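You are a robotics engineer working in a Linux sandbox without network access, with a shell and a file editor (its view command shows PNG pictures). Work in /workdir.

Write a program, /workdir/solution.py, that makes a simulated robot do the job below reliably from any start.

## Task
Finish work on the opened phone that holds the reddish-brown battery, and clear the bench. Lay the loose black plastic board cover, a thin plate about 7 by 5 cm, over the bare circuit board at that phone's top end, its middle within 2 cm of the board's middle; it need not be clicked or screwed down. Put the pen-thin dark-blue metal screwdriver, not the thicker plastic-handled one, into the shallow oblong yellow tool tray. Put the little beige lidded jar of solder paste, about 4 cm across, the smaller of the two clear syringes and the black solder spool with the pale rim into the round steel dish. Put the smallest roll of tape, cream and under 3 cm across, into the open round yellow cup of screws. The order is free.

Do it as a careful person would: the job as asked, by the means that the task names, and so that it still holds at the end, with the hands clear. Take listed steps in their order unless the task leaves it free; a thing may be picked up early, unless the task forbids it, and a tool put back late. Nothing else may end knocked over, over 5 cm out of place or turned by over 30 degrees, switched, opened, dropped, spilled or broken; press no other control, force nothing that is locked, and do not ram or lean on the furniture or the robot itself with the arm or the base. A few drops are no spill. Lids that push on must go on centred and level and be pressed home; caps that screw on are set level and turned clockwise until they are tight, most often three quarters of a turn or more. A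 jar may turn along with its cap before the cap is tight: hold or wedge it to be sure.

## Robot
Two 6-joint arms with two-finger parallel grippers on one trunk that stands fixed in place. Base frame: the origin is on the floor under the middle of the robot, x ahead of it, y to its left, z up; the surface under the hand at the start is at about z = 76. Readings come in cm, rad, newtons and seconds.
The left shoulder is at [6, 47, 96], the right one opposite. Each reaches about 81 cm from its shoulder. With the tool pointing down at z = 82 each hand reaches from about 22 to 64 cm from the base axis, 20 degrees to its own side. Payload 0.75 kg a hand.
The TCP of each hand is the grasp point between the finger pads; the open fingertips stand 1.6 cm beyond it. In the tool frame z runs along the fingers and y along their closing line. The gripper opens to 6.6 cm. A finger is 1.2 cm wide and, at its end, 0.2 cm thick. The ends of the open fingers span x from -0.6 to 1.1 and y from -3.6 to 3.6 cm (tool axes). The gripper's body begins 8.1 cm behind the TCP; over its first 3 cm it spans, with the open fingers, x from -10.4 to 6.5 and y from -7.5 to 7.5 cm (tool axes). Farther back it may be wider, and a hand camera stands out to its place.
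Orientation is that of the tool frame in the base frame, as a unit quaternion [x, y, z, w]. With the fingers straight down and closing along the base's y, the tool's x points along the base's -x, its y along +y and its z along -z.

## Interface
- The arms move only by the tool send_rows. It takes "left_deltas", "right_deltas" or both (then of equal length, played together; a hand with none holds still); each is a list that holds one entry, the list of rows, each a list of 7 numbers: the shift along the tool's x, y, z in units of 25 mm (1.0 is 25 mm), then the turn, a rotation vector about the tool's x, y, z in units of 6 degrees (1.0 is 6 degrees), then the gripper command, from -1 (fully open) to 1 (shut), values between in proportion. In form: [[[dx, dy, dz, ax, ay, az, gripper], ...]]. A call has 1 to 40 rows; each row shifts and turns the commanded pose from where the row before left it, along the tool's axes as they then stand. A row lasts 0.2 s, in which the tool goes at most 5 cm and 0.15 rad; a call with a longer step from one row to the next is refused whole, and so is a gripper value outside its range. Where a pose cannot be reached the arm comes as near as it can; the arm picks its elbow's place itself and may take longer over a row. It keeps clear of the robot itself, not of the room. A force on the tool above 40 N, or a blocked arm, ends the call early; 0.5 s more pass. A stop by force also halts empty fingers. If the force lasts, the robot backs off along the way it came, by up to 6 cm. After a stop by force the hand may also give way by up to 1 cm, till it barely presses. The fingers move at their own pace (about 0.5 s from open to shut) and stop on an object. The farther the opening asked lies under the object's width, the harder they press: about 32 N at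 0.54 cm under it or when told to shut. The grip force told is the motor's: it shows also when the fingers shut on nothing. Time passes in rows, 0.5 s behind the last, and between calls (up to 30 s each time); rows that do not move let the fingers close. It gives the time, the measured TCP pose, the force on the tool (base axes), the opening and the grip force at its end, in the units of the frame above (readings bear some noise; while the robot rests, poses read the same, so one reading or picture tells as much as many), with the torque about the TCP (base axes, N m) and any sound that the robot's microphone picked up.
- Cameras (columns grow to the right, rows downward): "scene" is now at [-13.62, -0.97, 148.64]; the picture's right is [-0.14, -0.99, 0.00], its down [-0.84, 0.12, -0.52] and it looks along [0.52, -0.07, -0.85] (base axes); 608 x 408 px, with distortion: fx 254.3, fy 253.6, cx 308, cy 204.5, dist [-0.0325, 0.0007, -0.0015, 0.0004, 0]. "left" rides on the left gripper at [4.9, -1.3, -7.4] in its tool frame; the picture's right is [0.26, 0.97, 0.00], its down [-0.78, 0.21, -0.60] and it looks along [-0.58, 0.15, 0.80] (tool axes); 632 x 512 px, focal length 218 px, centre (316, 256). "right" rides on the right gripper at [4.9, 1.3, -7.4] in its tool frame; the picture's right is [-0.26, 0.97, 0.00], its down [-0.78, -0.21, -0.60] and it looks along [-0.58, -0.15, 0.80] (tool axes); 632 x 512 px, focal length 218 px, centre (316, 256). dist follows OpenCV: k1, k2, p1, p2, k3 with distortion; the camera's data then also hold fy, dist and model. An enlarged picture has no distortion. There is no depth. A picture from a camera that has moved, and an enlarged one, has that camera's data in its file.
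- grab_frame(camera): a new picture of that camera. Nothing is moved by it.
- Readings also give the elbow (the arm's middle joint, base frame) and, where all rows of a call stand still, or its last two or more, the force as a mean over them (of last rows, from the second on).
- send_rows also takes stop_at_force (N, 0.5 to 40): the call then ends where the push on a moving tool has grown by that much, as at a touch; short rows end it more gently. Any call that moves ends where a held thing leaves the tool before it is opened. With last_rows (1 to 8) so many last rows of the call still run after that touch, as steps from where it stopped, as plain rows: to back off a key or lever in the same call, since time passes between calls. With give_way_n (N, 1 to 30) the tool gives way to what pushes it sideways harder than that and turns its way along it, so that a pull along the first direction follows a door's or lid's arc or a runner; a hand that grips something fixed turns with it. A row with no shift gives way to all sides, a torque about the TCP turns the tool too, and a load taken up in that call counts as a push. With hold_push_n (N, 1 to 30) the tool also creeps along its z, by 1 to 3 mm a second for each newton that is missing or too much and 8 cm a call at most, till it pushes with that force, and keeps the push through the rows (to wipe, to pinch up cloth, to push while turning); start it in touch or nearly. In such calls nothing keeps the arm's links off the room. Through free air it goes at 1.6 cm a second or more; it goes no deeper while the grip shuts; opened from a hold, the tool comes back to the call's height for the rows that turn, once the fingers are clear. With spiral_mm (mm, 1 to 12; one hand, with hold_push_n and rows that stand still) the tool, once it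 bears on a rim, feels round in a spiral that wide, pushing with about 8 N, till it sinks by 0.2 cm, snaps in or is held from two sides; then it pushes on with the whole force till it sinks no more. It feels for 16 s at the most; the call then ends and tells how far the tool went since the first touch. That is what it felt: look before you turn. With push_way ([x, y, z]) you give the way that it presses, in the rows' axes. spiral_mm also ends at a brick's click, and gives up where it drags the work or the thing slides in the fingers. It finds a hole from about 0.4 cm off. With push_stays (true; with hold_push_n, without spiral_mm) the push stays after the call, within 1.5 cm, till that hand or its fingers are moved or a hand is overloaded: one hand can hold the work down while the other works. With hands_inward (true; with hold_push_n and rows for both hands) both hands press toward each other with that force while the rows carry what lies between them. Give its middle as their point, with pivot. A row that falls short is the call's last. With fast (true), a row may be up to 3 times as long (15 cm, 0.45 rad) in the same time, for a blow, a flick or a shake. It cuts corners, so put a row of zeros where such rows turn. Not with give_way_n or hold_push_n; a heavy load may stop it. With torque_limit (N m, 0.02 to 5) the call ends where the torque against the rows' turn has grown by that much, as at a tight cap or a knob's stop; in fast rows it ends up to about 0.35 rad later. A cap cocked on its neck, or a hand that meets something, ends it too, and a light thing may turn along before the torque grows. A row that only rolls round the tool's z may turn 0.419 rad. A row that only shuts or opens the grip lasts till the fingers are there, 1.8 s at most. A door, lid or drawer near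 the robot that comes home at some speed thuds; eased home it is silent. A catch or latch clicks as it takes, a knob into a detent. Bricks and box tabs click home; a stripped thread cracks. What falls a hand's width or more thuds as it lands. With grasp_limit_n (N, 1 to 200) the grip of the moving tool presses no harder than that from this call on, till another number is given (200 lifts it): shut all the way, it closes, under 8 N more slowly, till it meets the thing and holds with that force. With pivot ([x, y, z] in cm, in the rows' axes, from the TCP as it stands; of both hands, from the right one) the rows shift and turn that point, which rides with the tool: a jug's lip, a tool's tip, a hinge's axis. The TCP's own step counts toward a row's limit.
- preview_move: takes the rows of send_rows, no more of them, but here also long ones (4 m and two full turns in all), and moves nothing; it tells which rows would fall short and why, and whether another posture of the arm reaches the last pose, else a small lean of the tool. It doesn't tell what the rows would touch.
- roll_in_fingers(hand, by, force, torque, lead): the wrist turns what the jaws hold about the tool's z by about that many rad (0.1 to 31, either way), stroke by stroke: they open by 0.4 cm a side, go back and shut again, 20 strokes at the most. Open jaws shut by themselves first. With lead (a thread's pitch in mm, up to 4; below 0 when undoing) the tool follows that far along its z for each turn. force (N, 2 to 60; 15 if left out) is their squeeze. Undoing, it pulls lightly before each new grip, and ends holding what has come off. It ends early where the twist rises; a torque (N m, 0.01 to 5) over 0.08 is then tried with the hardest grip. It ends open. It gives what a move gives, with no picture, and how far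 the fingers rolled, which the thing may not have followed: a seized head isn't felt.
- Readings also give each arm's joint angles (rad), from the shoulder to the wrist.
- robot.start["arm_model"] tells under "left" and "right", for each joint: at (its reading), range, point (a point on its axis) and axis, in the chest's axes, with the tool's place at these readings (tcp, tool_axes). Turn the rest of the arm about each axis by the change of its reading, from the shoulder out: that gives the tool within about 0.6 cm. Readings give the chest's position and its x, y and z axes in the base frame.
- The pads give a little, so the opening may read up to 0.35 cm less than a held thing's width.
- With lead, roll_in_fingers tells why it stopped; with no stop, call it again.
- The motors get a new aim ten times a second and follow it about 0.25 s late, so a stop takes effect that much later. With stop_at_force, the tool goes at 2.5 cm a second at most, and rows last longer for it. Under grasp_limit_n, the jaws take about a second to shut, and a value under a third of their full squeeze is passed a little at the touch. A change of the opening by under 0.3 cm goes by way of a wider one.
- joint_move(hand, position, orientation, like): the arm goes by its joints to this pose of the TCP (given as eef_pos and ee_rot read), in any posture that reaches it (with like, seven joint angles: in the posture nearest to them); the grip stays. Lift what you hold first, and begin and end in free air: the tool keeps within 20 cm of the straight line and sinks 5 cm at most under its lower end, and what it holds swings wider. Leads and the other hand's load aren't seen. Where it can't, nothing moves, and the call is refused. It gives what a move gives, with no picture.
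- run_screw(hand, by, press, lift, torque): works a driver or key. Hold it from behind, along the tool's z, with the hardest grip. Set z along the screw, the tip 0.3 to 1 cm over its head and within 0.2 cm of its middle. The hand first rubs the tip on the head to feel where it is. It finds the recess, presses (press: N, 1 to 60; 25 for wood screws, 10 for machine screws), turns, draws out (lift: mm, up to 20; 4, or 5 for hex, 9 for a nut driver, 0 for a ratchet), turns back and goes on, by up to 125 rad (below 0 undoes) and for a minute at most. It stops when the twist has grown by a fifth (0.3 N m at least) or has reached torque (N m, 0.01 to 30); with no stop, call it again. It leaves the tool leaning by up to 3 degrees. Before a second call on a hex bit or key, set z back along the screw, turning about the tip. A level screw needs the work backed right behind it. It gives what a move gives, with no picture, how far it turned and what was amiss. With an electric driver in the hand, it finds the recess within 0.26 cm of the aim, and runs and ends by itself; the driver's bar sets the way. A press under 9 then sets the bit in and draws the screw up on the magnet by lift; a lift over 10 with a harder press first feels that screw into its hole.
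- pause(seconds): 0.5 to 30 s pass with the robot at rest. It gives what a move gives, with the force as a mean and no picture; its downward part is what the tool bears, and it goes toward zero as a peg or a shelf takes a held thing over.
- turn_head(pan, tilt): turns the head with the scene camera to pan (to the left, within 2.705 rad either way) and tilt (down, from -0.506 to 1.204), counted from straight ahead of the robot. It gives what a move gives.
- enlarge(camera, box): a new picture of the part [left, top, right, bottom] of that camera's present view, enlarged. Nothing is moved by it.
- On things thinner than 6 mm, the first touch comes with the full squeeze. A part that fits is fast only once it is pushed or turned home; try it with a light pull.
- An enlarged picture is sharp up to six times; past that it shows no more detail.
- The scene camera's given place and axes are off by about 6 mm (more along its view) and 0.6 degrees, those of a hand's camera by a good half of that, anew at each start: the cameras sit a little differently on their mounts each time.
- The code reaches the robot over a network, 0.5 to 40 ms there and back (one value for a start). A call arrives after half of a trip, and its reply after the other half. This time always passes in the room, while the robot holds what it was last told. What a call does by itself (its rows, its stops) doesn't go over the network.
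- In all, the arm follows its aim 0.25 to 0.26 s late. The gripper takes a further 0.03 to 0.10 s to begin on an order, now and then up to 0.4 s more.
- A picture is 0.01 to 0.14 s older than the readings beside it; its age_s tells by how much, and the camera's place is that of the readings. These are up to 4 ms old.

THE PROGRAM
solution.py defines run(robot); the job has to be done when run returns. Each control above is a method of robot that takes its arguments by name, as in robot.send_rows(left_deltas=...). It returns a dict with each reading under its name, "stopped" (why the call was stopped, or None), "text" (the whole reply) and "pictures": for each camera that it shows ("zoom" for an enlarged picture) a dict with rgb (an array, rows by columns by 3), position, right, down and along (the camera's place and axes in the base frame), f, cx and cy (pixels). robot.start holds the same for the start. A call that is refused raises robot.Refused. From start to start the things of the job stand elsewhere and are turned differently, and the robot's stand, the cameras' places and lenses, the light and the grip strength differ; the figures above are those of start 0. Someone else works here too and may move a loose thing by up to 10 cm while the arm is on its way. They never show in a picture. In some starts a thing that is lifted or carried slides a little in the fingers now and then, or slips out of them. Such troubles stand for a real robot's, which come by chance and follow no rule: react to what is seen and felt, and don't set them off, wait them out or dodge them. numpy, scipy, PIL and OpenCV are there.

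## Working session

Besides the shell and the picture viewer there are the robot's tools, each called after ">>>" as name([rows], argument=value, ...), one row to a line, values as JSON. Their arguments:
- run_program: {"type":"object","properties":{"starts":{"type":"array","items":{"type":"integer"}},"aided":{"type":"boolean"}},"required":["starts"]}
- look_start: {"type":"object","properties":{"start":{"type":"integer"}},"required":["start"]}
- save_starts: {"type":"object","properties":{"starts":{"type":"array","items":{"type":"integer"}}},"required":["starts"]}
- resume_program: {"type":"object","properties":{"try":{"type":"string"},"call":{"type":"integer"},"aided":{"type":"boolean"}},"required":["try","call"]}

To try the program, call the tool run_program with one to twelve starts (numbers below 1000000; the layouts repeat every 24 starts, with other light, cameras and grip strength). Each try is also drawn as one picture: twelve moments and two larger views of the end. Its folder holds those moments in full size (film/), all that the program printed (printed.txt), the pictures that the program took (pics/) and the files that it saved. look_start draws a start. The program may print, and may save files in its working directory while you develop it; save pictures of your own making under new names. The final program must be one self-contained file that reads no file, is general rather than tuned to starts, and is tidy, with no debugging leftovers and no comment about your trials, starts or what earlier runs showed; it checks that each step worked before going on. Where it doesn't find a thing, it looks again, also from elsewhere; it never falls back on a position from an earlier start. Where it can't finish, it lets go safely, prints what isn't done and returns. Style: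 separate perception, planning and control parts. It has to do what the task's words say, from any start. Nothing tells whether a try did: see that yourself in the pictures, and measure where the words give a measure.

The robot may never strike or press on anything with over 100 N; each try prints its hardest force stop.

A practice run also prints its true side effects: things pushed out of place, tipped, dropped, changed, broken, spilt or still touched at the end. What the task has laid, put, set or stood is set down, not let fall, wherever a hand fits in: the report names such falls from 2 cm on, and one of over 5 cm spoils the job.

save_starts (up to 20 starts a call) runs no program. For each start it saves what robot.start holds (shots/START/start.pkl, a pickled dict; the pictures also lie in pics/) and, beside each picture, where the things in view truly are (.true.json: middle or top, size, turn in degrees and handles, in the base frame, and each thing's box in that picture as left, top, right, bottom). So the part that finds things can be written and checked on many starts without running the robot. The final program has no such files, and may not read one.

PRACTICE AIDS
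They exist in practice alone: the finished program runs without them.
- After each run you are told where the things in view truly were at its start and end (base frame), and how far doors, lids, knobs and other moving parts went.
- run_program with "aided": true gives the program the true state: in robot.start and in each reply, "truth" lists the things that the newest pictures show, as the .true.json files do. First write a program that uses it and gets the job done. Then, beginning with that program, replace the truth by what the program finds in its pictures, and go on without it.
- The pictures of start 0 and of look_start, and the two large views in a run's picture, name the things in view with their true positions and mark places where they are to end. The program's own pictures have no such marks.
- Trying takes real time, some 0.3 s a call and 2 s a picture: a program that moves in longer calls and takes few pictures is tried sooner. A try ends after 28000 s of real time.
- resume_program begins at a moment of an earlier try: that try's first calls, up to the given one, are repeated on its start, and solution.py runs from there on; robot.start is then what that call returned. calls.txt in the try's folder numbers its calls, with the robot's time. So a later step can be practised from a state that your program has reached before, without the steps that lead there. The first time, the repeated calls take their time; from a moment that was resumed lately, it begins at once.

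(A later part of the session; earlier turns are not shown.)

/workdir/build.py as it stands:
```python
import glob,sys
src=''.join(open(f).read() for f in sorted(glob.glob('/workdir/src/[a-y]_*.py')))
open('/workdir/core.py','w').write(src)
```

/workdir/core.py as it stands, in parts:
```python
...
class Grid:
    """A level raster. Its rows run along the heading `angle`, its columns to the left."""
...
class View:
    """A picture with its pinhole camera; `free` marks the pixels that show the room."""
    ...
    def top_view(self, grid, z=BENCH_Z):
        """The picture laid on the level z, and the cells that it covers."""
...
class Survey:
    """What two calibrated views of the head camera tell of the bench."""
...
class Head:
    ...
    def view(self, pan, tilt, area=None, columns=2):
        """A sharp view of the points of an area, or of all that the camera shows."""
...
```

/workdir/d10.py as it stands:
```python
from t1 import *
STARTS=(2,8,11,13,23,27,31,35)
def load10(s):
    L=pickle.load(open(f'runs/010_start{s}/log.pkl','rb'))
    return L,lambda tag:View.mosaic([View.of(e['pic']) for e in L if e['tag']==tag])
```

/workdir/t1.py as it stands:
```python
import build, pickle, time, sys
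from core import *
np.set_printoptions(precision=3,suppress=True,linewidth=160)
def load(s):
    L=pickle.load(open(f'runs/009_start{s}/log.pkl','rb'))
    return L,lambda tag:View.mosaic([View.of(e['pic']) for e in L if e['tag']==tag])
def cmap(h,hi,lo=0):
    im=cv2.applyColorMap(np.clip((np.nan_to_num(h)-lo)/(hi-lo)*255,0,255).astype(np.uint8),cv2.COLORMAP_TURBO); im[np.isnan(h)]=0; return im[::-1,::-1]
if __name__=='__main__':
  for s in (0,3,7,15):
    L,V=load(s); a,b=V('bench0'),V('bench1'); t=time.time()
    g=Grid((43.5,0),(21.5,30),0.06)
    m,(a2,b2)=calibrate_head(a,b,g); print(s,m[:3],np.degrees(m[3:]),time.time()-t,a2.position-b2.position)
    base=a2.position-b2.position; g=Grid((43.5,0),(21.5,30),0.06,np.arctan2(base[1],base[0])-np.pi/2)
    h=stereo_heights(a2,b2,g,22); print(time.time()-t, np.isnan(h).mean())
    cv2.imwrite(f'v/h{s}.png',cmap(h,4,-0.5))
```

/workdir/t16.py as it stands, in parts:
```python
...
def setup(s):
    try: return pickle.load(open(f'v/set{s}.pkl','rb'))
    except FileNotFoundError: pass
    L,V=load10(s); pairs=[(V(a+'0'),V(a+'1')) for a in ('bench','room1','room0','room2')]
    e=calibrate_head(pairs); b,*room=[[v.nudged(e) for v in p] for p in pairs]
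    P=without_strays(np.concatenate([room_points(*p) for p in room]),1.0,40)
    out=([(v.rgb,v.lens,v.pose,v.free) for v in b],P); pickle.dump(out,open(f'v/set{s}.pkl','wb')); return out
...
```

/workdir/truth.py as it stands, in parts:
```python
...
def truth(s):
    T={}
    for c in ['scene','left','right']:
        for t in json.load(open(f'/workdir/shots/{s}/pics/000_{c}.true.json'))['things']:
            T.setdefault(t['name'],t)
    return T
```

```bash
cd /workdir; cat src/f_hand.py src/g_model.py src/h_plan.py
```

```text
# ======================================================================================
# Perception: the hand cameras
# ======================================================================================

# What a hand camera sees of the finger on the tool's +y side when the fingers are shut:
# up its outer edge to the tip, along the tip, and back down its inner edge.
FINGER_OUTLINE = np.array([[1.23, 1.46, -0.78], [0.93, -0.03, 1.40],
                           [-0.13, 0.02, 1.58], [-1.15, 0.29, -1.31]])


def finger_outlines(gap):
    one = FINGER_OUTLINE + [0, gap / 2, 0]
    return one, one * [1, -1, 1]


def calibrate_hand_camera(view, tool, gap):
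    """The camera's true pose in the tool frame, from where its view shows the fingers."""
    mount = inverse(tool) @ view.pose
    edges = Edges(view.at(mount))
    pieces = np.concatenate([pieces_of(outline, 0.08) for outline in finger_outlines(gap)])
    shift, strength = climb(lambda trials: edges.strength(pieces + trials[:, None, None]).mean(-1),
                            reach=[0.9, 0.9, 1.0], step=[0.09, 0.09, 0.125])
    return shifted(mount, -shift), strength


def without_fingers(view, mount, gap):
    """The hand view with the fingers and the gripper's rail masked."""
    free = view.free.copy()
    for outline in finger_outlines(gap):
        outer, apex, kink, inner = view.at(mount).project(outline)
        corners = np.array([apex + 12 * (outer - apex), apex, kink, kink + 12 * (inner - kink)])
        cv2.fillPoly(free, [np.rint(corners).astype(np.int32)], 0)
    free[int(0.85 * len(free)):] = 0
    return replace(view, free=cv2.erode(free, np.ones((7, 7), np.uint8)))


def register(view, survey, sure):
    """The hand view at its camera's true pose in the survey's frame; None if it won't match.

    `sure` tells that the pose which the view comes with is already good to some millimetres.
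    """
    above = view.position[2] - BENCH_Z
    half = np.clip(above, 10, 20)
    middle = view.position + 0.7 * half * view.pose[:3, 2]
    fine = max(0.055, above / 260)
    passes = [(1.5 * fine, 9, 14, (6, 3, 1.5)), (fine, 4, 11, (1.5, 0.8, 0.5))]
    if not sure:
        passes.insert(0, (2.5 * fine, 24, 12, (30, 15, 8, 4, 2)))
    spread = np.array([1.0, 1.0, 1.0, 0.06, 0.06, 0.06])
    for step, reach, stride, scales in passes:
        grid = Grid(middle, (half + reach * step,) * 2, step)
        here, there = match_patches(survey.view, view, grid, 10, reach, stride, 0.5)
        heights = survey.seen_height(here)
        keep = heights < 2.5
        if keep.sum() < 20:
            return None
        bare = heights[keep] < 0.2
        points = survey.view.slide(here[keep], BENCH_Z + np.where(bare, 0, heights[keep]))
        pixels, trust = view.project(there[keep]), np.where(bare, 1, 0.4)[:, None]

        def misfit(error):
            return trust * (view.nudged(error).project(points) - pixels)

        error = robust_fit(misfit, spread, scales)
        agreeing = np.sum(np.linalg.norm(misfit(error), axis=1) < 0.8)
        view = view.nudged(error)
    register.info = (int(keep.sum()), int(bare.sum()), int(agreeing))
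    return view if agreeing >= max(20, 0.3 * keep.sum()) else None


class Glance:
    """What a hand view at its true pose tells of the bench."""

    def __init__(self, view, survey):
        self.view, self.survey = view, survey
        centre = view.position + 8 * view.pose[:3, 2]
        grid = Grid(centre, (14, 14), 0.2)
        (own, seen), (surveyed, covered) = view.top_view(grid), survey.view.top_view(grid)
        both = seen & covered
        gain = survey.gain * darker_third((own, both)) / darker_third((surveyed, both))
        self.finder = Finder([view], gain, centre, (18, 18))

    def confirm(self, thing, reach=0.45):
        """The thing set on its edges, if it still shows near that place; else None."""
        seen = self.finder.snap(thing, reach)
        return seen if seen.score >= thing.kind.least_edges else None

    def find(self, kind):
        return self.finder.find(kind, self.survey.level_under)


# ======================================================================================
# Planning: the arms and the space round them
# ======================================================================================

FINGER_TIP = 1.55       # how far the finger tips stand beyond the TCP
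PAD_MIDDLE = 0.35       # the tool x of the middle of the pads
WIDEST_GAP = 6.6
# Balls (x, y, z, radius) in the tool frame that cover the hand behind its fingers.
HAND_BALLS = np.array(
    [[0, y, -9.7, 2.0] for y in (-6, -3, 0, 3, 6)] + [[4.9, y, -8.0, 2.0] for y in (-1.3, 1.3)]
    + [[-4, 0, -11, 3.0], [-8, 1.2, -11, 2.9], [-8, -1.2, -11, 2.9], [3, 0, -11.5, 3.0],
       [0, 0, -15, 3.8], [0, 0, -20, 3.8]])
# The robot's own base plate: its front edge and its top.
PLATE_FRONT, PLATE_TOP = 18.5, 83.5


def finger_points(gap):
    """Points on the skin of both fingers, in the tool frame."""
    back = np.array([0, 0.4, 0.8, 1.3, 1.8, 2.4, 3.0, 3.7, 4.4, 5.2])
    sides, faces = (-0.15 - 0.4 * back, 0.95 + 0.25 * back), (0 * back, 0.2 + 0.33 * back)
    lines = [(x, y) for x in sides for y in faces] + [(np.mean(sides, 0), faces[1])]
    one = np.concatenate([np.column_stack([x, gap / 2 + y, FINGER_TIP - back]) for x, y in lines])
    return np.concatenate([one, one * [1, -1, 1]])


def angle_about(axis, start, end):
    """The turn about the axis that brings `start` over `end`."""
    start, end = (np.cross(axis, vector) for vector in (start, end))
    return np.arctan2(np.cross(start, end) @ axis, np.sum(start * end, -1))


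def rotated(rotations, vectors):
    return np.einsum("...ij,...j->...i", rotations, vectors)


class ArmModel:
    """Kinematics of an arm with a shoulder, an elbow and a ball wrist, for stacks of poses."""

    def __init__(self, model, chest):
        limits = np.array(model["range"])
        self.real = limits[:, 1] > limits[:, 0]
        self.limits, self.at = limits[self.real], np.array(model["at"])[self.real]
        self.axes = unit(np.array(model["axis"])[self.real] @ chest[:3, :3].T)
        _, self.shoulder, elbow, _, wrist, _ = carry(chest, np.array(model["point"])[self.real])
        self.upper, self.fore = elbow - self.shoulder, wrist - elbow
        self.tool = Rotation.from_matrix(chest[:3, :3] @ np.transpose(model["tool_axes"])).as_matrix()
        self.hand = self.tool.T @ (carry(chest, model["tcp"]) - wrist)
        self.lengths = np.linalg.norm([self.upper, self.fore], axis=1)

    def forward(self, joints):
        """Tool poses, elbows and wrists."""
        rotation, places = np.eye(3), [self.shoulder]
        for axis, angles, link in zip(self.axes, (joints - self.at).T,
                                      (None, self.upper, self.fore, None, None, None)):
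            rotation = rotation @ turns(axis, angles)
            if link is not None:
                places.append(places[-1] + rotation @ link)
        rotation = rotation @ self.tool
        return pose_of(places[2] + rotation @ self.hand, rotation), places[1], places[2]

    def inverse(self, poses):
        """Joint angles, with the elbow and the wrist bent as at the start, and the reach to spare."""
        axes, rotations = self.axes, poses[..., :3, :3]
        wrists = poses[..., :3, 3] - rotations @ self.hand - self.shoulder
        spans = np.linalg.norm(wrists, axis=-1)
        cosines = (spans ** 2 - np.sum(self.lengths ** 2)) / (2 * np.prod(self.lengths))
        bent = angle_about(axes[2], self.upper, self.fore)
        swing = angle_about(axes[0], self.upper + self.fore, wrists)
        elbow = np.sign(bent) * np.arccos(np.clip(cosines, -1, 1)) - bent
        lift = angle_about(axes[1], self.upper + turns(axes[2], elbow) @ self.fore,
                           rotated(turns(axes[0], -swing), wrists))
        rest = (turns(axes[2], -elbow) @ turns(axes[1], -lift) @ turns(axes[0], -swing)
                @ rotations @ self.tool.T)
        bent, aims = angle_about(axes[4], axes[3], axes[5]), rest @ axes[5]
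        bend = np.sign(bent) * np.arccos(np.clip(aims @ axes[3], -1, 1)) - bent
        twist = angle_about(axes[3], turns(axes[4], bend) @ axes[5], aims)
        roll = angle_about(axes[5], axes[4], turns(axes[4], -bend) @ turns(axes[3], -twist) @ rest @ axes[4])
        joints = wrapped(self.at + np.stack([swing, lift, elbow, twist, bend, roll], -1))
        return joints, self.lengths.sum() - spans

    def play(self, joints):
        """How far the joints are from their stops and from a straight wrist."""
        stops = np.minimum(joints - self.limits[:, 0], self.limits[:, 1] - joints)
        return np.minimum(np.delete(stops, 2, -1).min(-1), np.abs(joints[..., 4]) - 0.25)

    def balls(self, joints):
        """Centres and radii of balls that cover the arm."""
        _, elbows, wrists = self.forward(joints)
        upper = [self.shoulder + part * (elbows - self.shoulder) for part in np.linspace(0.5, 1, 5)]
        fore = [elbows + part * (wrists - elbows) for part in np.linspace(0.12, 0.88, 7)]
        return np.stack(upper + fore, 1), np.array([3.5, 3.5, 4, 4.5, 4.5, 4, 3.3, 3.3, 3.3, 3.3, 3.3, 3.3])


class Space:
    """Distances to obstacles within a box: to points that hang, and to those that stand on its floor."""

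    def __init__(self, low, high, step, standing, hanging=np.zeros((0, 3))):
        self.low, self.step = np.asarray(low, float), step
        shape = np.ceil((high - self.low) / step).astype(int) + 1

        def filled(points):
            cells = np.rint((points - self.low) / step).astype(int)
            cells[:, 2] = np.minimum(cells[:, 2], shape[2] - 1)
            volume = np.zeros(shape, bool)
            volume[tuple(cells[np.all((cells >= 0) & (cells < shape), 1)].T)] = True
            return volume

        taken = np.logical_or.accumulate(filled(standing)[..., ::-1], 2)[..., ::-1] | filled(hanging)
        self.distances = (ndimage.distance_transform_edt(~taken, step).astype(np.float32)
                          if taken.any() else np.full(shape, 99, np.float32))

    def distance(self, points):
        cells = np.moveaxis((points - self.low) / self.step, -1, 0)
        return ndimage.map_coordinates(self.distances, cells, order=1, mode="nearest")


def room_space(room, clutter):
    """The space of the room's points, the bench with its clutter and the robot's base plate."""
    floor = Grid((38, 0), (38, 62), 0.8).all_points().reshape(-1, 3)
    floor[floor[:, 0] < PLATE_FRONT, 2] = PLATE_TOP
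    room = room[(room[:, 0] > PLATE_FRONT + 2) & (room[:, 2] > BENCH_Z + 6)]
    high = room[room[:, 2] > BENCH_Z + 24][::3]
    hanging = np.concatenate([high + drop * UP for drop in range(-4, 5)])
    standing = np.concatenate([floor, clutter, room[room[:, 2] <= BENCH_Z + 24]])
    return Space((0, -62, BENCH_Z), (76, 62, BENCH_Z + 64), 1.0, standing, hanging)


def near_space(centre, level, points):
    """The fine space round a place, of all that stands above its level."""
    return Space((*(centre[:2] - 9), level), (*(centre[:2] + 9), level + 7), 0.15,
                 points[points[:, 2] > level + 0.3])


# ======================================================================================
# Planning: grasps, resting places and ways
# ======================================================================================

@dataclass(frozen=True)
class Grip:
    """How a kind of thing is held: across its y, at a spot that the tips reach past by `depth`."""
    width: float
    spot: tuple
    depth: float
    force: float
    tilts: tuple = (0, 10, 20, 27, 33, 39)

    @property
    def opening(self):
        return min(self.width + 1.5, WIDEST_GAP)

    @property
    def release(self):
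        return self.width + 0.7


GRIPS = {
    COVER: Grip(5.0, (0, 0, 0.1), 0.2, 12, tilts=(0, 10)),
    SCREWDRIVER: Grip(0.9, (1.5, 0, 0), 0.33, 15, tilts=(0, 10, 20, 30)),
    SYRINGE: Grip(0.95, (0.2, 0, 0), 0.33, 12, tilts=(0, 10, 20, 30)),
    TAPE: Grip(2.66, (0, 0, 0.75), 0.45, 10),
    SPOOL: Grip(4.05, (0, 0, 2.1), 0.8, 15),
    JAR: Grip(3.4, (0, 0, 2.3), 0.9, 15),
}
BOARD_MIDDLE = np.array([5.1, 0.0, 0.9])   # in the phone's frame, as high as its battery
HOVER = 5.0                                # how far over a thing the hand stops to look
CARRY_GAP = 1.3                            # how far over all below a thing is carried


def strain(spare, least, ample):
    """The cost of having so little to spare: none from `ample` on, 1 at `least`, endless below."""
    return np.where(spare < least, np.inf, np.clip((ample - spare) / (ample - least), 0, 1) ** 2)


def grasps(kind):
    """Tool poses in the thing's frame, each with its cost."""
    grip = GRIPS[kind]
    for tilt in sorted({sign * tilt for tilt in grip.tilts for sign in (1, -1)}):
        for flip in (0, np.pi) if kind.period else (0,):
            rotation = turn(flip * UP) @ turn([0, np.radians(tilt), 0]) @ DOWN
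            pads = rotation @ [PAD_MIDDLE, 0, FINGER_TIP - grip.depth]
            yield pose_of(grip.spot - pads, rotation), (tilt / (1.5 * max(grip.tilts))) ** 2


def like_poses(kind, poses):
    """The poses, turned in all ways that leave the thing as it is, with a cost and a source each."""
    if kind.radius:
        angles = np.radians([-20, -10, 0, 10, 20])
        spins, costs = turns([1, 0, 0], angles), 2.5 * angles ** 2
    else:
        angles = np.arange(0, 2 * np.pi, kind.period or np.radians(12))
        spins, costs = turns(UP, angles), 0 * angles
    spun = (poses[:, None] @ pose_of(np.zeros(3), spins)).reshape(-1, 4, 4)
    return spun, np.tile(costs, len(poses)), np.repeat(np.arange(len(poses)), len(angles))


def skin(kind):
    """Points on the thing's skin, in its frame."""
    points = kind.outline[:, 0]
    if kind is SCREWDRIVER:
        points = np.concatenate([points, pieces_of([(-5.4, 0, 0), (-2.5, 0, 0)])[:, 0]])
    if kind.radius:
        return np.concatenate([points[::2], points[1::2, [0, 2, 1]]])
    return np.concatenate([points, points * [1, 1, 0]])


def walls(vessel):
    """Points close together on the rim and the wall of a vessel."""
    lines = vessel.kind.outline
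    if vessel.kind in FLOORS:
        rim = vessel.kind.bounds[1]
        lines = np.concatenate([circle(rim[0] - 0.1 - 0.45 * (1 - part), part * rim[2])
                                for part in np.linspace(0.25, 1, 4)] + [circle(rim[0], rim[2])])
    return carry(vessel.pose, np.linspace(lines[:, 0], lines[:, 1], 5).reshape(-1, 3))


@dataclass(frozen=True)
class Choice:
    """A pose of the tool, the thing's pose that goes with it, and what they cost."""
    tool: np.ndarray
    thing: np.ndarray
    joints: np.ndarray
    cost: float


class Planner:
    """Chooses hands, grasps, resting places and ways for the bench as a survey shows it."""

    def __init__(self, survey, room):
        self.survey = survey
        self.vessels = survey.vessels()
        self.tray = survey.find(TRAY)
        self.space = room_space(room, self.obstacles())

    def obstacles(self, *taken_away):
        rims = [walls(vessel) for vessel in self.vessels + [self.tray] if vessel is not None]
        return np.concatenate([self.survey.points_without([*self.vessels, *taken_away])] + rims)

    def posture_cost(self, arm, joints):
        """The cost of the arm's and the hand's nearness to the room, and of joints near a stop."""
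        centres, radii = arm.model.balls(joints)
        hand = carry_all(arm.model.forward(joints)[0], HAND_BALLS[:, :3])
        return (2 * strain((self.space.distance(centres) - radii).min(1), 0.8, 4.0)
                + 2 * strain((self.space.distance(hand) - HAND_BALLS[:, 3]).min(1), 0.6, 3.0)
                + strain(arm.model.play(joints), 0.1, 0.45))

    def reach_cost(self, arm, tools):
        """The cost of having the tool at each of the poses, and the joint angles for it."""
        joints, spare = arm.model.inverse(tools)
        read_joints, read_spare = arm.model.inverse(arm.error.as_read(tools))
        return (self.posture_cost(arm, joints) + 2 * strain(np.minimum(spare, read_spare), 0.7, 5.0)
                + strain(arm.model.play(read_joints), 0.1, 0.2) + 0.01 * joints[:, 5] ** 2), joints

    def best_of(self, arm, things, grasp, costs, count=6):
        """The cheapest few of the thing's poses for the arm, with the hovering over them."""
        order = np.argsort(costs)[:1500]
        order = order[np.isfinite(costs[order])]
        if not len(order):
            return []
        tools = things[order] @ grasp
        low, joints = self.reach_cost(arm, tools)
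        totals = costs[order] + 0.7 * low + 0.3 * self.reach_cost(arm, shifted(tools, HOVER * UP))[0]
        _, firsts = np.unique(np.rint(joints[np.argsort(totals), 5] / 0.5), return_index=True)
        return [Choice(tools[i], things[order[i]], joints[i], totals[i])
                for i in np.argsort(totals)[np.sort(firsts)[:count]] if np.isfinite(totals[i])]

    @staticmethod
    def finger_cost(tools, gap, space, lowest):
        points = carry_all(tools, finger_points(gap))
        return (2 * strain(space.distance(points).min(1), 0.12, 0.6)
                + 0.3 * strain(points[..., 2].min(1) - lowest, -0.1, 0.1))

    def resting_places(self, kind, target, contents):
        """Poses in which the thing may be let go at its target, their costs and the space there."""
        if target.kind is PHONE:
            pose = target.pose @ pose_of(BOARD_MIDDLE, turn(np.pi / 2 * UP))
            poses, costs, _ = like_poses(kind, pose[None])
            return poses, costs, near_space(pose[:3, 3], pose[2, 3] + 0.4, self.obstacles()), pose[2, 3]
        if target.kind in FLOORS:
            level, others = target.level + FLOORS[target.kind], self.survey.points_without(self.vessels + [target])
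        else:
            inside = target.outside(self.survey.points) < -1.0
            level = np.percentile(self.survey.points[inside, 2], 75) if inside.any() else target.level + 0.8
            others = self.survey.points_without(self.vessels + [target])
        filling = [carry(thing.pose, np.linspace(0.3, 1, 8)[:, None, None] * [1, 1, 0] * skin(thing.kind)
                         + skin(thing.kind) * UP).reshape(-1, 3) for thing in contents]
        space = near_space(target.position, level - 0.2, np.concatenate([others, walls(target), *filling]))
        step, spin = (0.15, 0.04) if target.kind is TRAY else (0.3, 0.2)
        spots = Grid(target.position, [target.kind.reach] * 2, step).all_points(level + kind.radius)
        spots = spots[target.outside(spots) < -0.8 * min(kind.reach, 4.0 if target.kind is TRAY else 2.5)]
        yaws = np.arange(0, kind.period or 0.1, spin)
        poses = pose_of(spots[:, None], turns(UP, yaws)).reshape(-1, 4, 4)
        costs = 2 * strain(space.distance(carry_all(poses, skin(kind))).min(1), 0.1, 0.55)
        poses, costs = poses[np.isfinite(costs)], costs[np.isfinite(costs)]
        if target.kind is DISH and len(contents) < 2:
            floor = Grid(target.position, (3, 3), 0.3).all_points(level + 0.5).reshape(-1, 3)
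            floor = floor[target.outside(floor) < -1.5]
            free = space.distance(floor)
            left = [np.minimum(free, Thing(kind, pose[:3, 3], np.arctan2(pose[1, 0], pose[0, 0])).outside(floor)).max()
                    for pose in poses]
            costs = costs + 3 * strain(np.array(left), 0.0, 3.4 if not contents else 2.6) ** 0.75
        if target.kind is CUP:
            drops = np.array([0, 0.4, 0.8, 1.2, 1.5])
            poses = np.concatenate([shifted(poses, drop * UP) for drop in drops])
            costs = np.concatenate([costs + drop ** 2 for drop in drops])
        best = np.argsort(costs)[:1200 if kind.period else 300]
        poses, spin_costs, sources = like_poses(kind, poses[best])
        return poses, costs[best][sources] + spin_costs, space, level

    def puts(self, arm, kind, grasp, places):
        poses, costs, space, level = places
        lowest = level - 1.0 if kind is COVER else level
        costs = costs + self.finger_cost(poses @ grasp, GRIPS[kind].release, space, lowest)
        return [self.best_of(one, poses, grasp, costs) for one in arm]

    def transfer(self, arms, thing, target, contents):
        """The arm, and the choices for picking the thing up and for putting it down."""
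        kind, options = thing.kind, []
        places = self.resting_places(kind, target, contents)
        starts, start_costs, _ = like_poses(kind, thing.pose[None])
        obstacles = self.obstacles(thing)
        space = near_space(thing.position, thing.level, obstacles)
        lowest = thing.level - 1.0 if kind is COVER else thing.level
        for grasp, grasp_cost in grasps(kind):
            costs = start_costs + self.finger_cost(starts @ grasp, GRIPS[kind].opening, space, lowest)
            picks = [self.best_of(arm, starts, grasp, costs + grasp_cost) for arm in arms]
            if any(picks):
                for arm, own_picks, own_puts in zip(arms, picks, self.puts(arms, kind, grasp, places)):
                    options += [(pick.cost + put.cost + 0.15 * pose_gap(pick.tool, put.tool)[1] ** 2, arm, pick, put)
                                for pick in own_picks for put in own_puts]
        for cost, arm, pick, put in sorted(options, key=lambda option: option[0])[:40]:
            hold = inverse(pick.tool) @ pick.thing
            if self.carry_way(arm, pick.tool, put.tool, kind, hold, obstacles) is not None:
                self.info = cost
                return arm, pick, put
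        raise Trouble(f"no hand can bring the {kind.name} to the {target.kind.name}")

    def carry_way(self, arm, start, end, kind, hold, obstacles):
        """Tool poses that lift a held thing just over all on its way, and bring it above `end`."""
        load = np.concatenate([carry(hold, skin(kind)), finger_points(GRIPS[kind].width)[::10]])
        way = line_of(start, end)
        swept = carry_all(way, load)
        plan = Grid(BENCH_MIDDLE, np.add(BENCH_HALF, 8), 0.5)
        below = np.zeros(plan.shape, np.uint8)
        cells = np.clip(np.rint(plan.cells(swept.reshape(-1, 3))).astype(int), 0, np.array(plan.shape[::-1]) - 1)
        below[cells[:, 1], cells[:, 0]] = 1
        below = cv2.dilate(below, cv2.getStructuringElement(cv2.MORPH_ELLIPSE, (7, 7)))
        tops = np.sort(obstacles[plan.sample(below, obstacles) > 0, 2])
        height = max(tops[-8:-7].max(initial=BENCH_Z) + CARRY_GAP, swept[[0, -1], :, 2].min(1).max() + 2.0)
        for extra in (0, 1.5, 3, 6):
            raised = shifted(way, np.outer(height + extra - swept[..., 2].min(1), UP))
            poses = np.concatenate([line_of(start, raised[0]), raised[1:]])
            costs, joints = self.reach_cost(arm, poses)
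            if np.all(np.isfinite(costs[2:])) and np.abs(np.diff(joints, axis=0)).max() < 0.5:
                return poses
        return None

    def free_way(self, arm, start, end):
        """Tool poses that bring an empty hand from start to end, by the joints and clear of the room."""
        ways = []
        for rise in (4, 9, 15):
            corners = [start, shifted(start, rise * UP * (start[2, 3] < BENCH_Z + 20)),
                       shifted(end, rise * UP * (end[2, 3] < BENCH_Z + 20)), end]
            joints = arm.model.inverse(np.array(corners))[0]
            joints = np.concatenate([np.linspace(here, there, int(np.abs(there - here).max() / 0.03) + 2)
                                     for here, there in zip(joints[:-1], joints[1:])])
            poses = arm.model.forward(joints)[0]
            fingers = self.space.distance(carry_all(poses, finger_points(WIDEST_GAP)[::5])).min(1)
            away = np.minimum(*(np.linalg.norm(poses[:, :3, 3] - pose[:3, 3], axis=1) for pose in (start, end))) > 3
            costs = self.posture_cost(arm, joints) + strain(fingers, 1.0, 5.0)
            ways.append((costs[away].max(initial=0) + 0.01 * rise, rise, poses))
        cost, _, poses = min(ways)
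        if not np.isfinite(cost):
            raise Trouble(f"the {arm.name} hand has no clear way")
        return poses
```

```bash
cd /workdir; cat src/i_control.py src/j_job.py; cat dev.py; cat t16.py; cat truth.py
```

```text
# ======================================================================================
# Control
# ======================================================================================

@dataclass(frozen=True, eq=False)
class HandError:
    """How a hand's true pose differs from its reading: by a shift and by a turn on the spot."""
    shift: np.ndarray
    rotation: np.ndarray

    @classmethod
    def of(cls, read, true):
        return cls(true[:3, 3] - read[:3, 3], true[:3, :3] @ read[:3, :3].T)

    def as_true(self, poses):
        return pose_of(poses[..., :3, 3] + self.shift, self.rotation @ poses[..., :3, :3])

    def as_read(self, poses):
        return pose_of(poses[..., :3, 3] - self.shift, self.rotation.T @ poses[..., :3, :3])


class Stopped(Trouble):
    """A move ended early."""


class Arm:
    """Moves one arm to true poses, in spite of the friction in its joints.

    A joint comes to rest short of its command, by a lag that depends on the way it last turned.
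    The lags are learnt as the arm moves, and added to the commands.
    """

    def __init__(self, robot, name):
        start = robot.start
        self.robot, self.name, self.reply = robot, name, start
        chest = pose_of(start["chest position"], np.transpose(start["chest axes"]))
        self.model = ArmModel(start["arm_model"][name], chest)
        self.error = HandError(np.zeros(3), np.eye(3))
        self.lags = np.array([[-0.003, -0.026, -0.009, -0.004, -0.004, -0.004],
                              [0.003, 0.011, 0.009, 0.004, 0.004, 0.004]])
        self.grip, self.force = -1.0, 200
        self.command = None

    def reading(self, name):
        return self.reply[f"{self.name}_{name}"]

    @property
    def read_pose(self):
        return pose_of(self.reading("eef_pos"), Rotation.from_quat(self.reading("ee_rot")).as_matrix())

    @property
    def pose(self):
        return self.error.as_true(self.read_pose)

    @property
    def gap(self):
        return self.reading("finger_gap")

    def take_up_command(self):
        """Gives the arm a known command, a little above where it stands."""
        goal = shifted(self.read_pose, 0.5 * UP)
        self.reply = self.robot.joint_move(
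            hand=self.name, position=goal[:3, 3].tolist(), like=list(self.reading("joint angles")),
            orientation=Rotation.from_matrix(goal[:3, :3]).as_quat().tolist())
        self.command = goal

    def send(self, commands, **options):
        """Runs one row for each commanded pose."""
        for part in np.array_split(np.array(commands), (len(commands) - 1) // 40 + 1):
            rows = []
            for pose in part:
                step = inverse(self.command) @ pose
                rows.append([*(step[:3, 3] / 2.5), *np.degrees(turn_vector(step[:3, :3])) / 6, self.grip])
                self.command = pose
            self.reply = self.robot.send_rows(**{f"{self.name}_deltas": [np.array(rows).tolist()]},
                                              grasp_limit_n=self.force, **options)
            if self.reply["stopped"]:
                self.command = None
                raise Stopped(f"the {self.name} arm stopped: {self.reply['stopped']}")

    def follow(self, way, pace, learn=True):
        """Goes through true poses at up to `pace` cm a row, starting and ending softly."""
        if self.command is None:
            self.take_up_command()
        way = self.error.as_read(np.asarray(way))
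        start = self.model.inverse(self.read_pose)[0]
        aims, spare = self.model.inverse(paced(way, pace))
        if spare.min() < 0.05 or self.model.play(aims).min() < 0:
            raise Trouble(f"the {self.name} hand's way is out of reach")
        held = start
        command = self.model.inverse(self.command)[0]
        ways, commands = np.full(6, -1), []
        for aim in aims:
            turning = np.abs(aim - held) > np.array([1, 1, 1, 2, 2, 4]) * 0.0008
            ways = np.where(turning, aim > held, ways)
            held = np.where(turning, aim, held)
            command = np.where(turning, aim + self.lags[ways, range(6)], command)
            commands.append(command)
        poses = [self.command, *self.model.forward(np.array(commands))[0]]
        self.send(np.concatenate([line_of(here, there, 3.5)[1:] for here, there in zip(poses[:-1], poses[1:])]))
        if learn:
            turned = np.flatnonzero(ways >= 0)
            lags = command - self.model.inverse(self.read_pose)[0]
            self.lags[ways[turned], turned] = np.clip(lags[turned], -0.07, 0.07)

    def move(self, goal, pace=1.0, learn=True):
        self.follow(line_of(self.pose, goal, 0.5), pace, learn)

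    def is_at(self, goal, within):
        distance, angle = pose_gap(self.pose, goal)
        return distance < within and angle < 0.1 * within

    def settle(self, goal, within=0.1):
        """Goes on till the readings show the hand at the goal; for free air only."""
        for _ in range(4):
            if self.is_at(goal, within):
                break
            self.move(goal)

    def set_gap(self, gap, force=200):
        if self.command is None:
            self.take_up_command()
        self.grip, self.force = float(np.clip(1 - 2 * gap / WIDEST_GAP, -1, 1)), force
        self.send([self.command] * 3)


def paced(way, pace):
    """Poses along a way, one for each row, at up to `pace` cm (or 0.04 rad for each) a row."""
    gaps = [pose_gap(here, there) for here, there in zip(way[:-1], way[1:])]
    marks = np.cumsum([0] + [max(distance, angle / 0.04, 1e-6) for distance, angle in gaps])
    poses, done = [], 0.0
    while done < marks[-1]:
        done += min(pace, 0.5 + done, 0.15 + 0.5 * (marks[-1] - done))
        index = min(np.searchsorted(marks, done), len(way) - 1)
        part = min((done - marks[index - 1]) / (marks[index] - marks[index - 1]), 1)
        poses.append(between(way[index - 1], way[index], part))
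    return np.array(poses)


class HandCamera:
    """Looks through a hand's camera, and so learns the hand's true pose."""

    def __init__(self, robot, arm):
        self.robot, self.arm = robot, arm
        view = View.of(robot.start["pictures"][arm.name])
        self.given_mount = inverse(arm.read_pose) @ view.pose
        self.mount, self.strength = calibrate_hand_camera(view, arm.read_pose, arm.gap)
        self.first = view, arm.gap

    def take(self):
        return View.of(self.robot.grab_frame(camera=self.arm.name)["pictures"][self.arm.name])

    def place(self, view, gap, survey, sure):
        """The view at its true pose, or None; the arm's error is set by it."""
        read = view.pose @ inverse(self.given_mount)
        view = without_fingers(view.at(self.arm.error.as_true(read) @ self.mount), self.mount, gap)
        placed = register(view, survey, True) if sure else None
        placed = placed or register(view, survey, False)
        if placed is not None:
            self.arm.error = HandError.of(read, placed.pose @ inverse(self.mount))
        return placed

    def look(self, survey, sure=False):
        view = self.place(self.take(), self.arm.gap, survey, sure)
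        if view is None:
            raise Trouble(f"the {self.arm.name} hand's view does not match the bench")
        return Glance(view, survey)


class Head:
    """Takes enlarged pictures from several pans, whose parallax gives depth."""

    def __init__(self, robot):
        self.robot, self.error = robot, None

    def view(self, pan, tilt, area=None, columns=2):
        """A sharp view of the points of an area, or of all that the camera shows."""
        self.robot.turn_head(pan=pan, tilt=tilt)
        whole = View.of(self.robot.grab_frame(camera="scene")["pictures"]["scene"])
        low, high = np.zeros(2), np.array(whole.free.shape[::-1], float)
        if area is not None:
            pixels = whole.project(area)
            low, high = np.maximum(pixels.min(0), low), np.minimum(pixels.max(0), high)
        size = (high - low) / (columns, 2)
        boxes = [np.r_[np.maximum(low + size * cell - 3, 0), np.minimum(low + size * cell + size + 3, whole.free.shape[::-1])]
                 for cell in np.ndindex(columns, 2)]
        return View.mosaic([
            View.of(self.robot.enlarge(camera="scene", box=np.rint(box).astype(int).tolist())["pictures"]["zoom"])
            for box in boxes])

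    def bench_pair(self):
        area = [[x, y, BENCH_Z] for x in (22, 65) for y in (-30, 30)]
        return [self.view(pan, 0.93, area) for pan in (0.55, -0.55)]

    def first_look(self):
        """The points of the room and a survey of the bench; the camera is calibrated by both."""
        views = [self.view(pan, 0.62) for pan in (0.75, 0.0, -0.75)]
        pairs = [self.bench_pair(), views[:2], views[1:]]
        self.error = calibrate_head(pairs)
        bench, *room = [[view.nudged(self.error) for view in pair] for pair in pairs]
        points = np.concatenate([room_points(*pair) for pair in room])
        return without_strays(points, 1.0, 40), Survey(*bench)

    def survey(self):
        return Survey(*[view.nudged(self.error) for view in self.bench_pair()])


# ======================================================================================
# The job
# ======================================================================================

# The syringe may lean on the spool, and the screwdriver may lie against the tape.
STEPS = ((COVER, PHONE), (SCREWDRIVER, TRAY), (TAPE, CUP), (SYRINGE, DISH), (SPOOL, DISH), (JAR, DISH))


def park_pose(arm):
    side = np.sign(arm.model.shoulder[1])
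    return pose_of((3, 26 * side, 104), turn(-1.7 * side * UP) @ DOWN)


class Job:
    def __init__(self, robot):
        self.head = Head(robot)
        self.arms = [Arm(robot, name) for name in HANDS]
        self.cameras = {arm: HandCamera(robot, arm) for arm in self.arms}
        self.placed = {}

    def begin(self):
        for arm in self.arms:
            joints = arm.model.inverse(np.array([arm.pose, park_pose(arm)]))[0]
            arm.follow(arm.model.forward(np.linspace(*joints, 30))[0], 3.0)
        self.room, self.survey = self.head.first_look()
        for camera in self.cameras.values():
            camera.place(*camera.first, self.survey, False)

    def aim(self, arm, goal, within):
        """Brings the hand to the goal by its camera; gives the last glance."""
        for _ in range(3):
            arm.settle(goal, 0.7 * within)
            glance = self.cameras[arm].look(self.survey, True)
            if arm.is_at(goal, within):
                break
        return glance

    def transfer(self, kind, target_kind):
        thing, target = self.survey.find(kind), self.survey.find(target_kind)
        planner, grip = Planner(self.survey, self.room), GRIPS[kind]
        contents = [other for other in self.placed.values() if target.outside(other.position) < 0]
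        arm, pick, put = planner.transfer(self.arms, thing, target, contents)
        camera = self.cameras[arm]
        try:
            arm.set_gap(grip.opening)
            arm.follow(planner.free_way(arm, arm.pose, shifted(pick.tool, HOVER * UP)), 3.0)
            seen = camera.look(self.survey).confirm(thing)
            if seen is None:
                raise Trouble(f"the {kind.name} is no longer where it was")
            moved = seen.pose @ inverse(thing.pose)
            goal = moved @ pick.tool
            self.aim(arm, shifted(goal, 1.5 * UP), 0.2)
            arm.move(goal, 0.5, learn=False)
            if kind is not COVER:
                arm.settle(goal, 0.12)
            arm.set_gap(0, grip.force)
            if abs(arm.gap - grip.width) > 0.6:
                raise Trouble(f"the fingers missed the {kind.name}")
            hold = inverse(arm.pose) @ moved @ pick.thing
            hold[1, 3] = 0
            goal = put.thing @ inverse(hold)
            way = planner.carry_way(arm, arm.pose, goal, kind, hold, planner.obstacles(thing))
            arm.follow(way, 1.5)
            glance = camera.look(self.survey)
            glance.confirm(target)
            self.aim(arm, pose_of([*goal[:2, 3], way[-1][2, 3]], goal[:3, :3]), 0.2)
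            arm.move(shifted(goal, 0.6 * UP), 0.7)
            arm.settle(shifted(goal, 0.6 * UP), 0.1)
            camera.look(self.survey, True)
            arm.move(goal, 0.4, learn=False)
            arm.set_gap(grip.release)
            self.placed[kind] = Thing(kind, put.thing[:3, 3], np.arctan2(put.thing[1, 0], put.thing[0, 0]))
        finally:
            arm.move(shifted(arm.pose, HOVER * UP), 1.0)
            camera.look(self.survey, True)
            arm.follow(planner.free_way(arm, arm.pose, park_pose(arm)), 3.0)

    def work(self):
        self.begin()
        for kind, target in STEPS:
            try:
                self.transfer(kind, target)
            except Trouble as trouble:
                print(trouble)
            self.survey = self.head.survey()


def run(robot):
    Job(robot).work()
import numpy as np, pickle, os, time, cv2
from scipy.spatial.transform import Rotation as Rot
DOWN=np.diag([-1.,1,-1])
def rz(d): return Rot.from_euler('z',d,degrees=True).as_matrix()
def ry(d): return Rot.from_euler('y',d,degrees=True).as_matrix()
def rx(d): return Rot.from_euler('x',d,degrees=True).as_matrix()
def rows_between(p0,R0,p1,R1,grip,step=3.0,astep=0.12):
    rv=Rot.from_matrix(R0.T@R1).as_rotvec()
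    n=int(max(1,np.ceil(np.linalg.norm(p1-p0)/step),np.ceil(np.linalg.norm(rv)/astep)))
    rows=[];R=R0
    for i in range(n):
        d=R.T@((p1-p0)/n)
        rows.append([*(d/2.5),*(np.degrees(rv/n)/6),grip])
        R=R@Rot.from_rotvec(rv/n).as_matrix()
    return [[float(v) for v in r] for r in rows]
class D:
    verbose=False
    def __init__(s,robot):
        s.robot=robot; s.r=robot.start; s.log=[]; s.g={'left':-1,'right':-1}; s.cmd={h:s.pose(h) for h in s.g}
    def pose(s,h): return np.array(s.r[h+'_eef_pos']),Rot.from_quat(s.r[h+'_ee_rot']).as_matrix()
    def go(s,h,p,R=DOWN,g=None,step=3.0,**k):
        if g is not None: s.g[h]=g
        p0,R0=s.cmd[h]; s.cmd[h]=(np.array(p,float),R)
        s.r=r=s.robot.send_rows(**{h+'_deltas':[rows_between(p0,R0,np.array(p,float),R,s.g[h],step)]},**k)
        e=np.degrees(Rot.from_matrix(s.pose(h)[1]@R.T).as_rotvec()).round(1)
        if s.verbose: print('GO',h,np.round(p,2),'->',r[h+'_eef_pos'],e,r[h+'_ft_force'],r[h+'_finger_gap'],r['t'],r['stopped'])
    def hold(s,h,n=1):
        s.r=r=s.robot.send_rows(**{h+'_deltas':[[[0,0,0,0,0,0,s.g[h]]]*n]}); s.rep(h,'hold%d'%n)
    def rep(s,h,tag):
        r=s.r; p,R=s.cmd[h]
        if s.verbose: print('  ',tag,(s.pose(h)[0]-p).round(2),np.degrees(Rot.from_matrix(s.pose(h)[1]@R.T).as_rotvec()).round(1),r[h+'_ft_force'],r['t'],r[h+'_joint angles'])
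    def shot(s,tag,cam,box=None):
        z=s.robot.grab_frame(camera=cam) if box is None else s.robot.enlarge(camera=cam,box=[int(round(b)) for b in box])
        p=z['pictures'][cam if box is None else 'zoom']
        s.log.append(dict(tag=tag,cam=cam,pic=p,r={k:v for k,v in s.r.items() if k not in('pictures',)},truth=z.get('truth')))
        return p
    def save(s): pickle.dump(s.log,open('log.pkl','wb'))
def proj(p,X):
    X=np.asarray(X,float)-p['position']; z=X@p['along']
    return np.stack([p['cx']+p['f']*(X@p['right'])/z,p['cy']+p['f']*(X@p['down'])/z],-1)
def rectify(p,o,u,v,w,h,res):
    a,b=np.meshgrid(np.arange(int(w/res))*res,np.arange(int(h/res))*res)
    X=np.asarray(o)+a[...,None]*np.asarray(u)+b[...,None]*np.asarray(v)
    q=proj(p,X).astype(np.float32)
    return cv2.remap(p['rgb'],q[...,0],q[...,1],cv2.INTER_CUBIC)
class Kin:
    def __init__(s,m,base=np.array([0,0,96.])):
        k=[0,1,3,4,5,6]
        s.at=np.array(m['at'])[k]; s.lim=np.array(m['range'])[k]; s.pt=np.array(m['point'])[k]+base
        s.ax=np.array(m['axis'])[k]; s.ax/=np.linalg.norm(s.ax,axis=1)[:,None]
        s.tcp=np.array(m['tcp'])+base; s.R=Rot.from_matrix(np.array(m['tool_axes']).T).as_matrix()
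    def fk(s,q,jac=False):
        R=np.eye(3);t=np.zeros(3);P=[];A=[]
        for a,p,d in zip(s.ax,s.pt,q-s.at):
            P.append(R@p+t);A.append(R@a)
            Q=cv2.Rodrigues(a*d)[0]; t=t+R@(p-Q@p); R=R@Q
        x=R@s.tcp+t
        if not jac: return x,R@s.R
        A=np.array(A);P=np.array(P)
        return x,R@s.R,np.vstack([np.cross(A,x-P).T,A.T])
    def ik(s,p,R,q):
        q=q.copy()
        for i in range(30):
            x,Q,J=s.fk(q,True); e=np.r_[p-x,cv2.Rodrigues(R@Q.T)[0].ravel()]
            if np.abs(e).max()<1e-6: break
            d=np.linalg.solve(J,e); q+=d*min(1,0.3/np.abs(d).max())
        return q
def joints(r,h): return np.array(r[h+'_joint angles'])[[0,1,3,4,5,6]]
from d10 import *
from truth import truth
class Rb: pass
def setup(s):
    try: return pickle.load(open(f'v/set{s}.pkl','rb'))
    except FileNotFoundError: pass
    L,V=load10(s); pairs=[(V(a+'0'),V(a+'1')) for a in ('bench','room1','room0','room2')]
    e=calibrate_head(pairs); b,*room=[[v.nudged(e) for v in p] for p in pairs]
    P=without_strays(np.concatenate([room_points(*p) for p in room]),1.0,40)
    out=([(v.rgb,v.lens,v.pose,v.free) for v in b],P); pickle.dump(out,open(f'v/set{s}.pkl','wb')); return out
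def describe(T):
    z=T[:3,2]; return '%s tilt %d toward %d, x-heading %d'%(T[:3,3].round(1),np.degrees(np.arccos(-z[2])),np.degrees(np.arctan2(z[1],z[0])),np.degrees(np.arctan2(T[1,0],T[0,0])))
if __name__=='__main__':
  for s in map(int,sys.argv[1:]):
    b,P=setup(s); sv=Survey(*[View(*v) for v in b]); rb=Rb(); rb.start=pickle.load(open(f'runs/010_start{s}/start.pkl','rb'))
    arms=[Arm(rb,h) for h in HANDS]
    for a in arms:
        q=np.array(a.reading('joint angles'))[a.model.real]; q2,sp=a.model.inverse(a.read_pose); assert np.abs(q-q2).max()<0.005,(q,q2); assert pose_gap(a.model.forward(q2)[0],a.read_pose)[0]<0.02
    t=time.time(); pl=Planner(sv,P); print('start',s,time.time()-t); placed=[]
    for k,d in STEPS:
        th,tg=sv.find(k),sv.find(d); t=time.time()
        try: arm,pick,put=pl.transfer(arms,th,tg,[o for o in placed if tg.outside(o.position)<0])
        except Trouble as e: print(e); continue
        placed.append(Thing(k,put.thing[:3,3],np.arctan2(put.thing[1,0],put.thing[0,0])))
        print(k.name,arm.name,'cost %.2f (%.2f %.2f) %.1fs'%(pl.info,pick.cost,put.cost,time.time()-t)); print('    pick',describe(pick.tool),'| put',describe(put.tool),(put.thing[:3,3]-tg.position).round(1))
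        try: pl.free_way(arm,park_pose(arm),shifted(pick.tool,5*UP)); pl.free_way(arm,shifted(put.tool,5*UP),park_pose(arm))
        except Trouble as e: print(e)
import json,glob,pickle
def truth(s):
    T={}
    for c in ['scene','left','right']:
        for t in json.load(open(f'/workdir/shots/{s}/pics/000_{c}.true.json'))['things']:
            T.setdefault(t['name'],t)
    return T
```

View /workdir/start0/pics/000_scene.png

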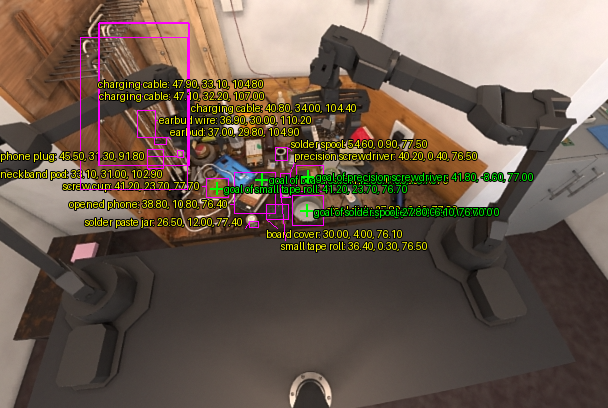

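```bash
cd /workdir; ls runs; ls runs/010_start2 | head; cat d10.py; cat t17.py; python3 - <<'E'
from truth import truth
for k,t in truth(0).items(): print(k,{a:b for a,b in t.items() if a not in('name','box')})
E
```

```text
003_start3
004_start1
005_start1
005_start6
006_start1
007_start2
007_start4
008_start2
009_start0
009_start15
009_start3
009_start7
010_start11
010_start13
010_start2
010_start23
010_start27
010_start31
010_start35
010_start8
calls.txt
film
film.png
log.pkl
pics
printed.txt
solution.py
start.pkl
from t1 import *
STARTS=(2,8,11,13,23,27,31,35)
def load10(s):
    L=pickle.load(open(f'runs/010_start{s}/log.pkl','rb'))
    return L,lambda tag:View.mosaic([View.of(e['pic']) for e in L if e['tag']==tag])
from t16 import *
ims=[]
def over(v,reply,model,scale):
    im=cv2.resize((255*(v.rgb/255.)**.55).astype(np.uint8),None,fx=scale,fy=scale,interpolation=cv2.INTER_CUBIC)
    for h in HANDS:
        m=ArmModel(model[h],pose_of([0,0,96.])); q=np.array(reply[h+'_joint angles'])[m.real][None]
        C,R=m.balls(q); T=m.forward(q)[0][0]
        C=np.r_[C[0],carry(T,HAND_BALLS[:,:3])]; R=np.r_[R,HAND_BALLS[:,3]]
        for c,r in zip(C,R):
            d=unit(c-v.position); 
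            if d@v.pose[:3,2]<0.4: continue
            a=unit(np.cross(d,UP)); b=np.cross(d,a); t=np.linspace(0,6.3,30)[:,None]
            u=v.project(c+r*(a*np.cos(t)+b*np.sin(t))); cv2.polylines(im,[np.rint((u+.5)*scale).astype(np.int32)],True,(0,255,0),1,cv2.LINE_AA)
    return im
r=pickle.load(open('shots/0/start.pkl','rb')); a=over(View.of(r['pictures']['scene']),r,r['arm_model'],2.5)[:700,600:]
L,V=load10(27); e=[e for e in L if e['tag']=='room00'][0]; r0=pickle.load(open('runs/010_start27/start.pkl','rb'))
b=over(V('room00'),e['r'],r0['arm_model'],1.0)[:700,:560]
cv2.imwrite('v/a.png',np.hstack([a,b])[...,::-1])
board cover {'centre': [30.0, 4.0, 76.1], 'size': [7.0, 5.0, 0.2], 'yaw': -90.0, 'tilt': 0, 'foot_top_z': [76.0, 76.2]}
opened phone {'centre': [38.8, 10.8, 76.4], 'size': [7.5, 16.3, 0.7], 'yaw': -125.0, 'tilt': 0, 'foot_top_z': [76.0, 76.8]}
solder paste jar {'centre': [26.5, 12.0, 77.4], 'size': [3.1, 3.1, 2.9], 'yaw': -90.0, 'tilt': 0, 'foot_top_z': [76.0, 78.9]}
steel dish {'centre': [27.8, -6.1, 77.8], 'size': [10.0, 10.0, 3.5], 'yaw': -167.0, 'tilt': 0, 'foot_top_z': [76.0, 79.5]}
precision screwdriver {'centre': [40.2, 0.4, 76.5], 'size': [1.0, 10.5, 1.0], 'yaw': 68.0, 'tilt': 1, 'foot_top_z': [75.9, 77.0]}
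tool tray {'centre': [41.8, -8.6, 76.7], 'size': [8.0, 10.0, 1.4], 'yaw': -90.0, 'tilt': 0, 'foot_top_z': [76.0, 77.4]}
solder spool {'centre': [54.6, 0.9, 77.5], 'size': [5.1, 5.0, 2.9], 'yaw': -90.0, 'tilt': 0, 'foot_top_z': [76.0, 78.9]}
small tape roll {'centre': [36.4, 0.3, 76.5], 'size': [2.7, 2.7, 1.1], 'yaw': -89.0, 'tilt': 0, 'foot_top_z': [76.0, 77.1]}
screw cup {'centre': [41.2, 23.7, 77.7], 'size': [6.7, 6.7, 3.4], 'yaw': -90.0, 'tilt': 0, 'foot_top_z': [76.0, 79.4]}
earbud {'centre': [37.0, 29.8, 104.9], 'size': [2.6, 1.7, 2.0], 'yaw': -92.0, 'tilt': 15, 'foot_top_z': [103.5, 106.3]}
neckband pod {'centre': [33.1, 31.0, 102.9], 'size': [1.2, 5.6, 0.9], 'yaw': 138.0, 'tilt': 88, 'foot_top_z': [100.1, 105.8]}
earbud wire {'centre': [36.9, 30.0, 110.2], 'corners': [[36.9, 30.3, 106.1], [36.9, 30.3, 106.1], [36.8, 30.0, 114.4], [37.0, 30.0, 109.0]], 'top_z': 114.4}
charging cable {'centre': [40.8, 34.0, 104.4], 'corners': [[42.7, 34.0, 123.8], [42.7, 34.0, 123.8], [38.7, 34.0, 87.2], [38.7, 34.0, 87.2]], 'top_z': 126.7}
phone plug {'centre': [45.5, 31.3, 91.8], 'size': [1.0, 3.3, 0.6], 'yaw': 116.0, 'tilt': 93, 'foot_top_z': [90.2, 93.5]}
```

```bash
cd /workdir; cat t1.py | head -20; cat > t18.py <<'E'
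from t16 import *
b,P=setup(2); sv=Survey(*[View(*v) for v in b])
g=Grid((41,6),(19,25),0.04)
rgb,seen=sv.view.top_view(g,76.5)
im=(255*(rgb/255.)**.7).astype(np.uint8)[::-1,::-1]
cv2.imwrite('v/a.png',im[...,::-1])
E
python3 t18.py
```

```text
import build, pickle, time, sys
from core import *
np.set_printoptions(precision=3,suppress=True,linewidth=160)
def load(s):
    L=pickle.load(open(f'runs/009_start{s}/log.pkl','rb'))
    return L,lambda tag:View.mosaic([View.of(e['pic']) for e in L if e['tag']==tag])
def cmap(h,hi,lo=0):
    im=cv2.applyColorMap(np.clip((np.nan_to_num(h)-lo)/(hi-lo)*255,0,255).astype(np.uint8),cv2.COLORMAP_TURBO); im[np.isnan(h)]=0; return im[::-1,::-1]
if __name__=='__main__':
  for s in (0,3,7,15):
    L,V=load(s); a,b=V('bench0'),V('bench1'); t=time.time()
    g=Grid((43.5,0),(21.5,30),0.06)
    m,(a2,b2)=calibrate_head(a,b,g); print(s,m[:3],np.degrees(m[3:]),time.time()-t,a2.position-b2.position)
    base=a2.position-b2.position; g=Grid((43.5,0),(21.5,30),0.06,np.arctan2(base[1],base[0])-np.pi/2)
    h=stereo_heights(a2,b2,g,22); print(time.time()-t, np.isnan(h).mean())
    cv2.imwrite(f'v/h{s}.png',cmap(h,4,-0.5))
```

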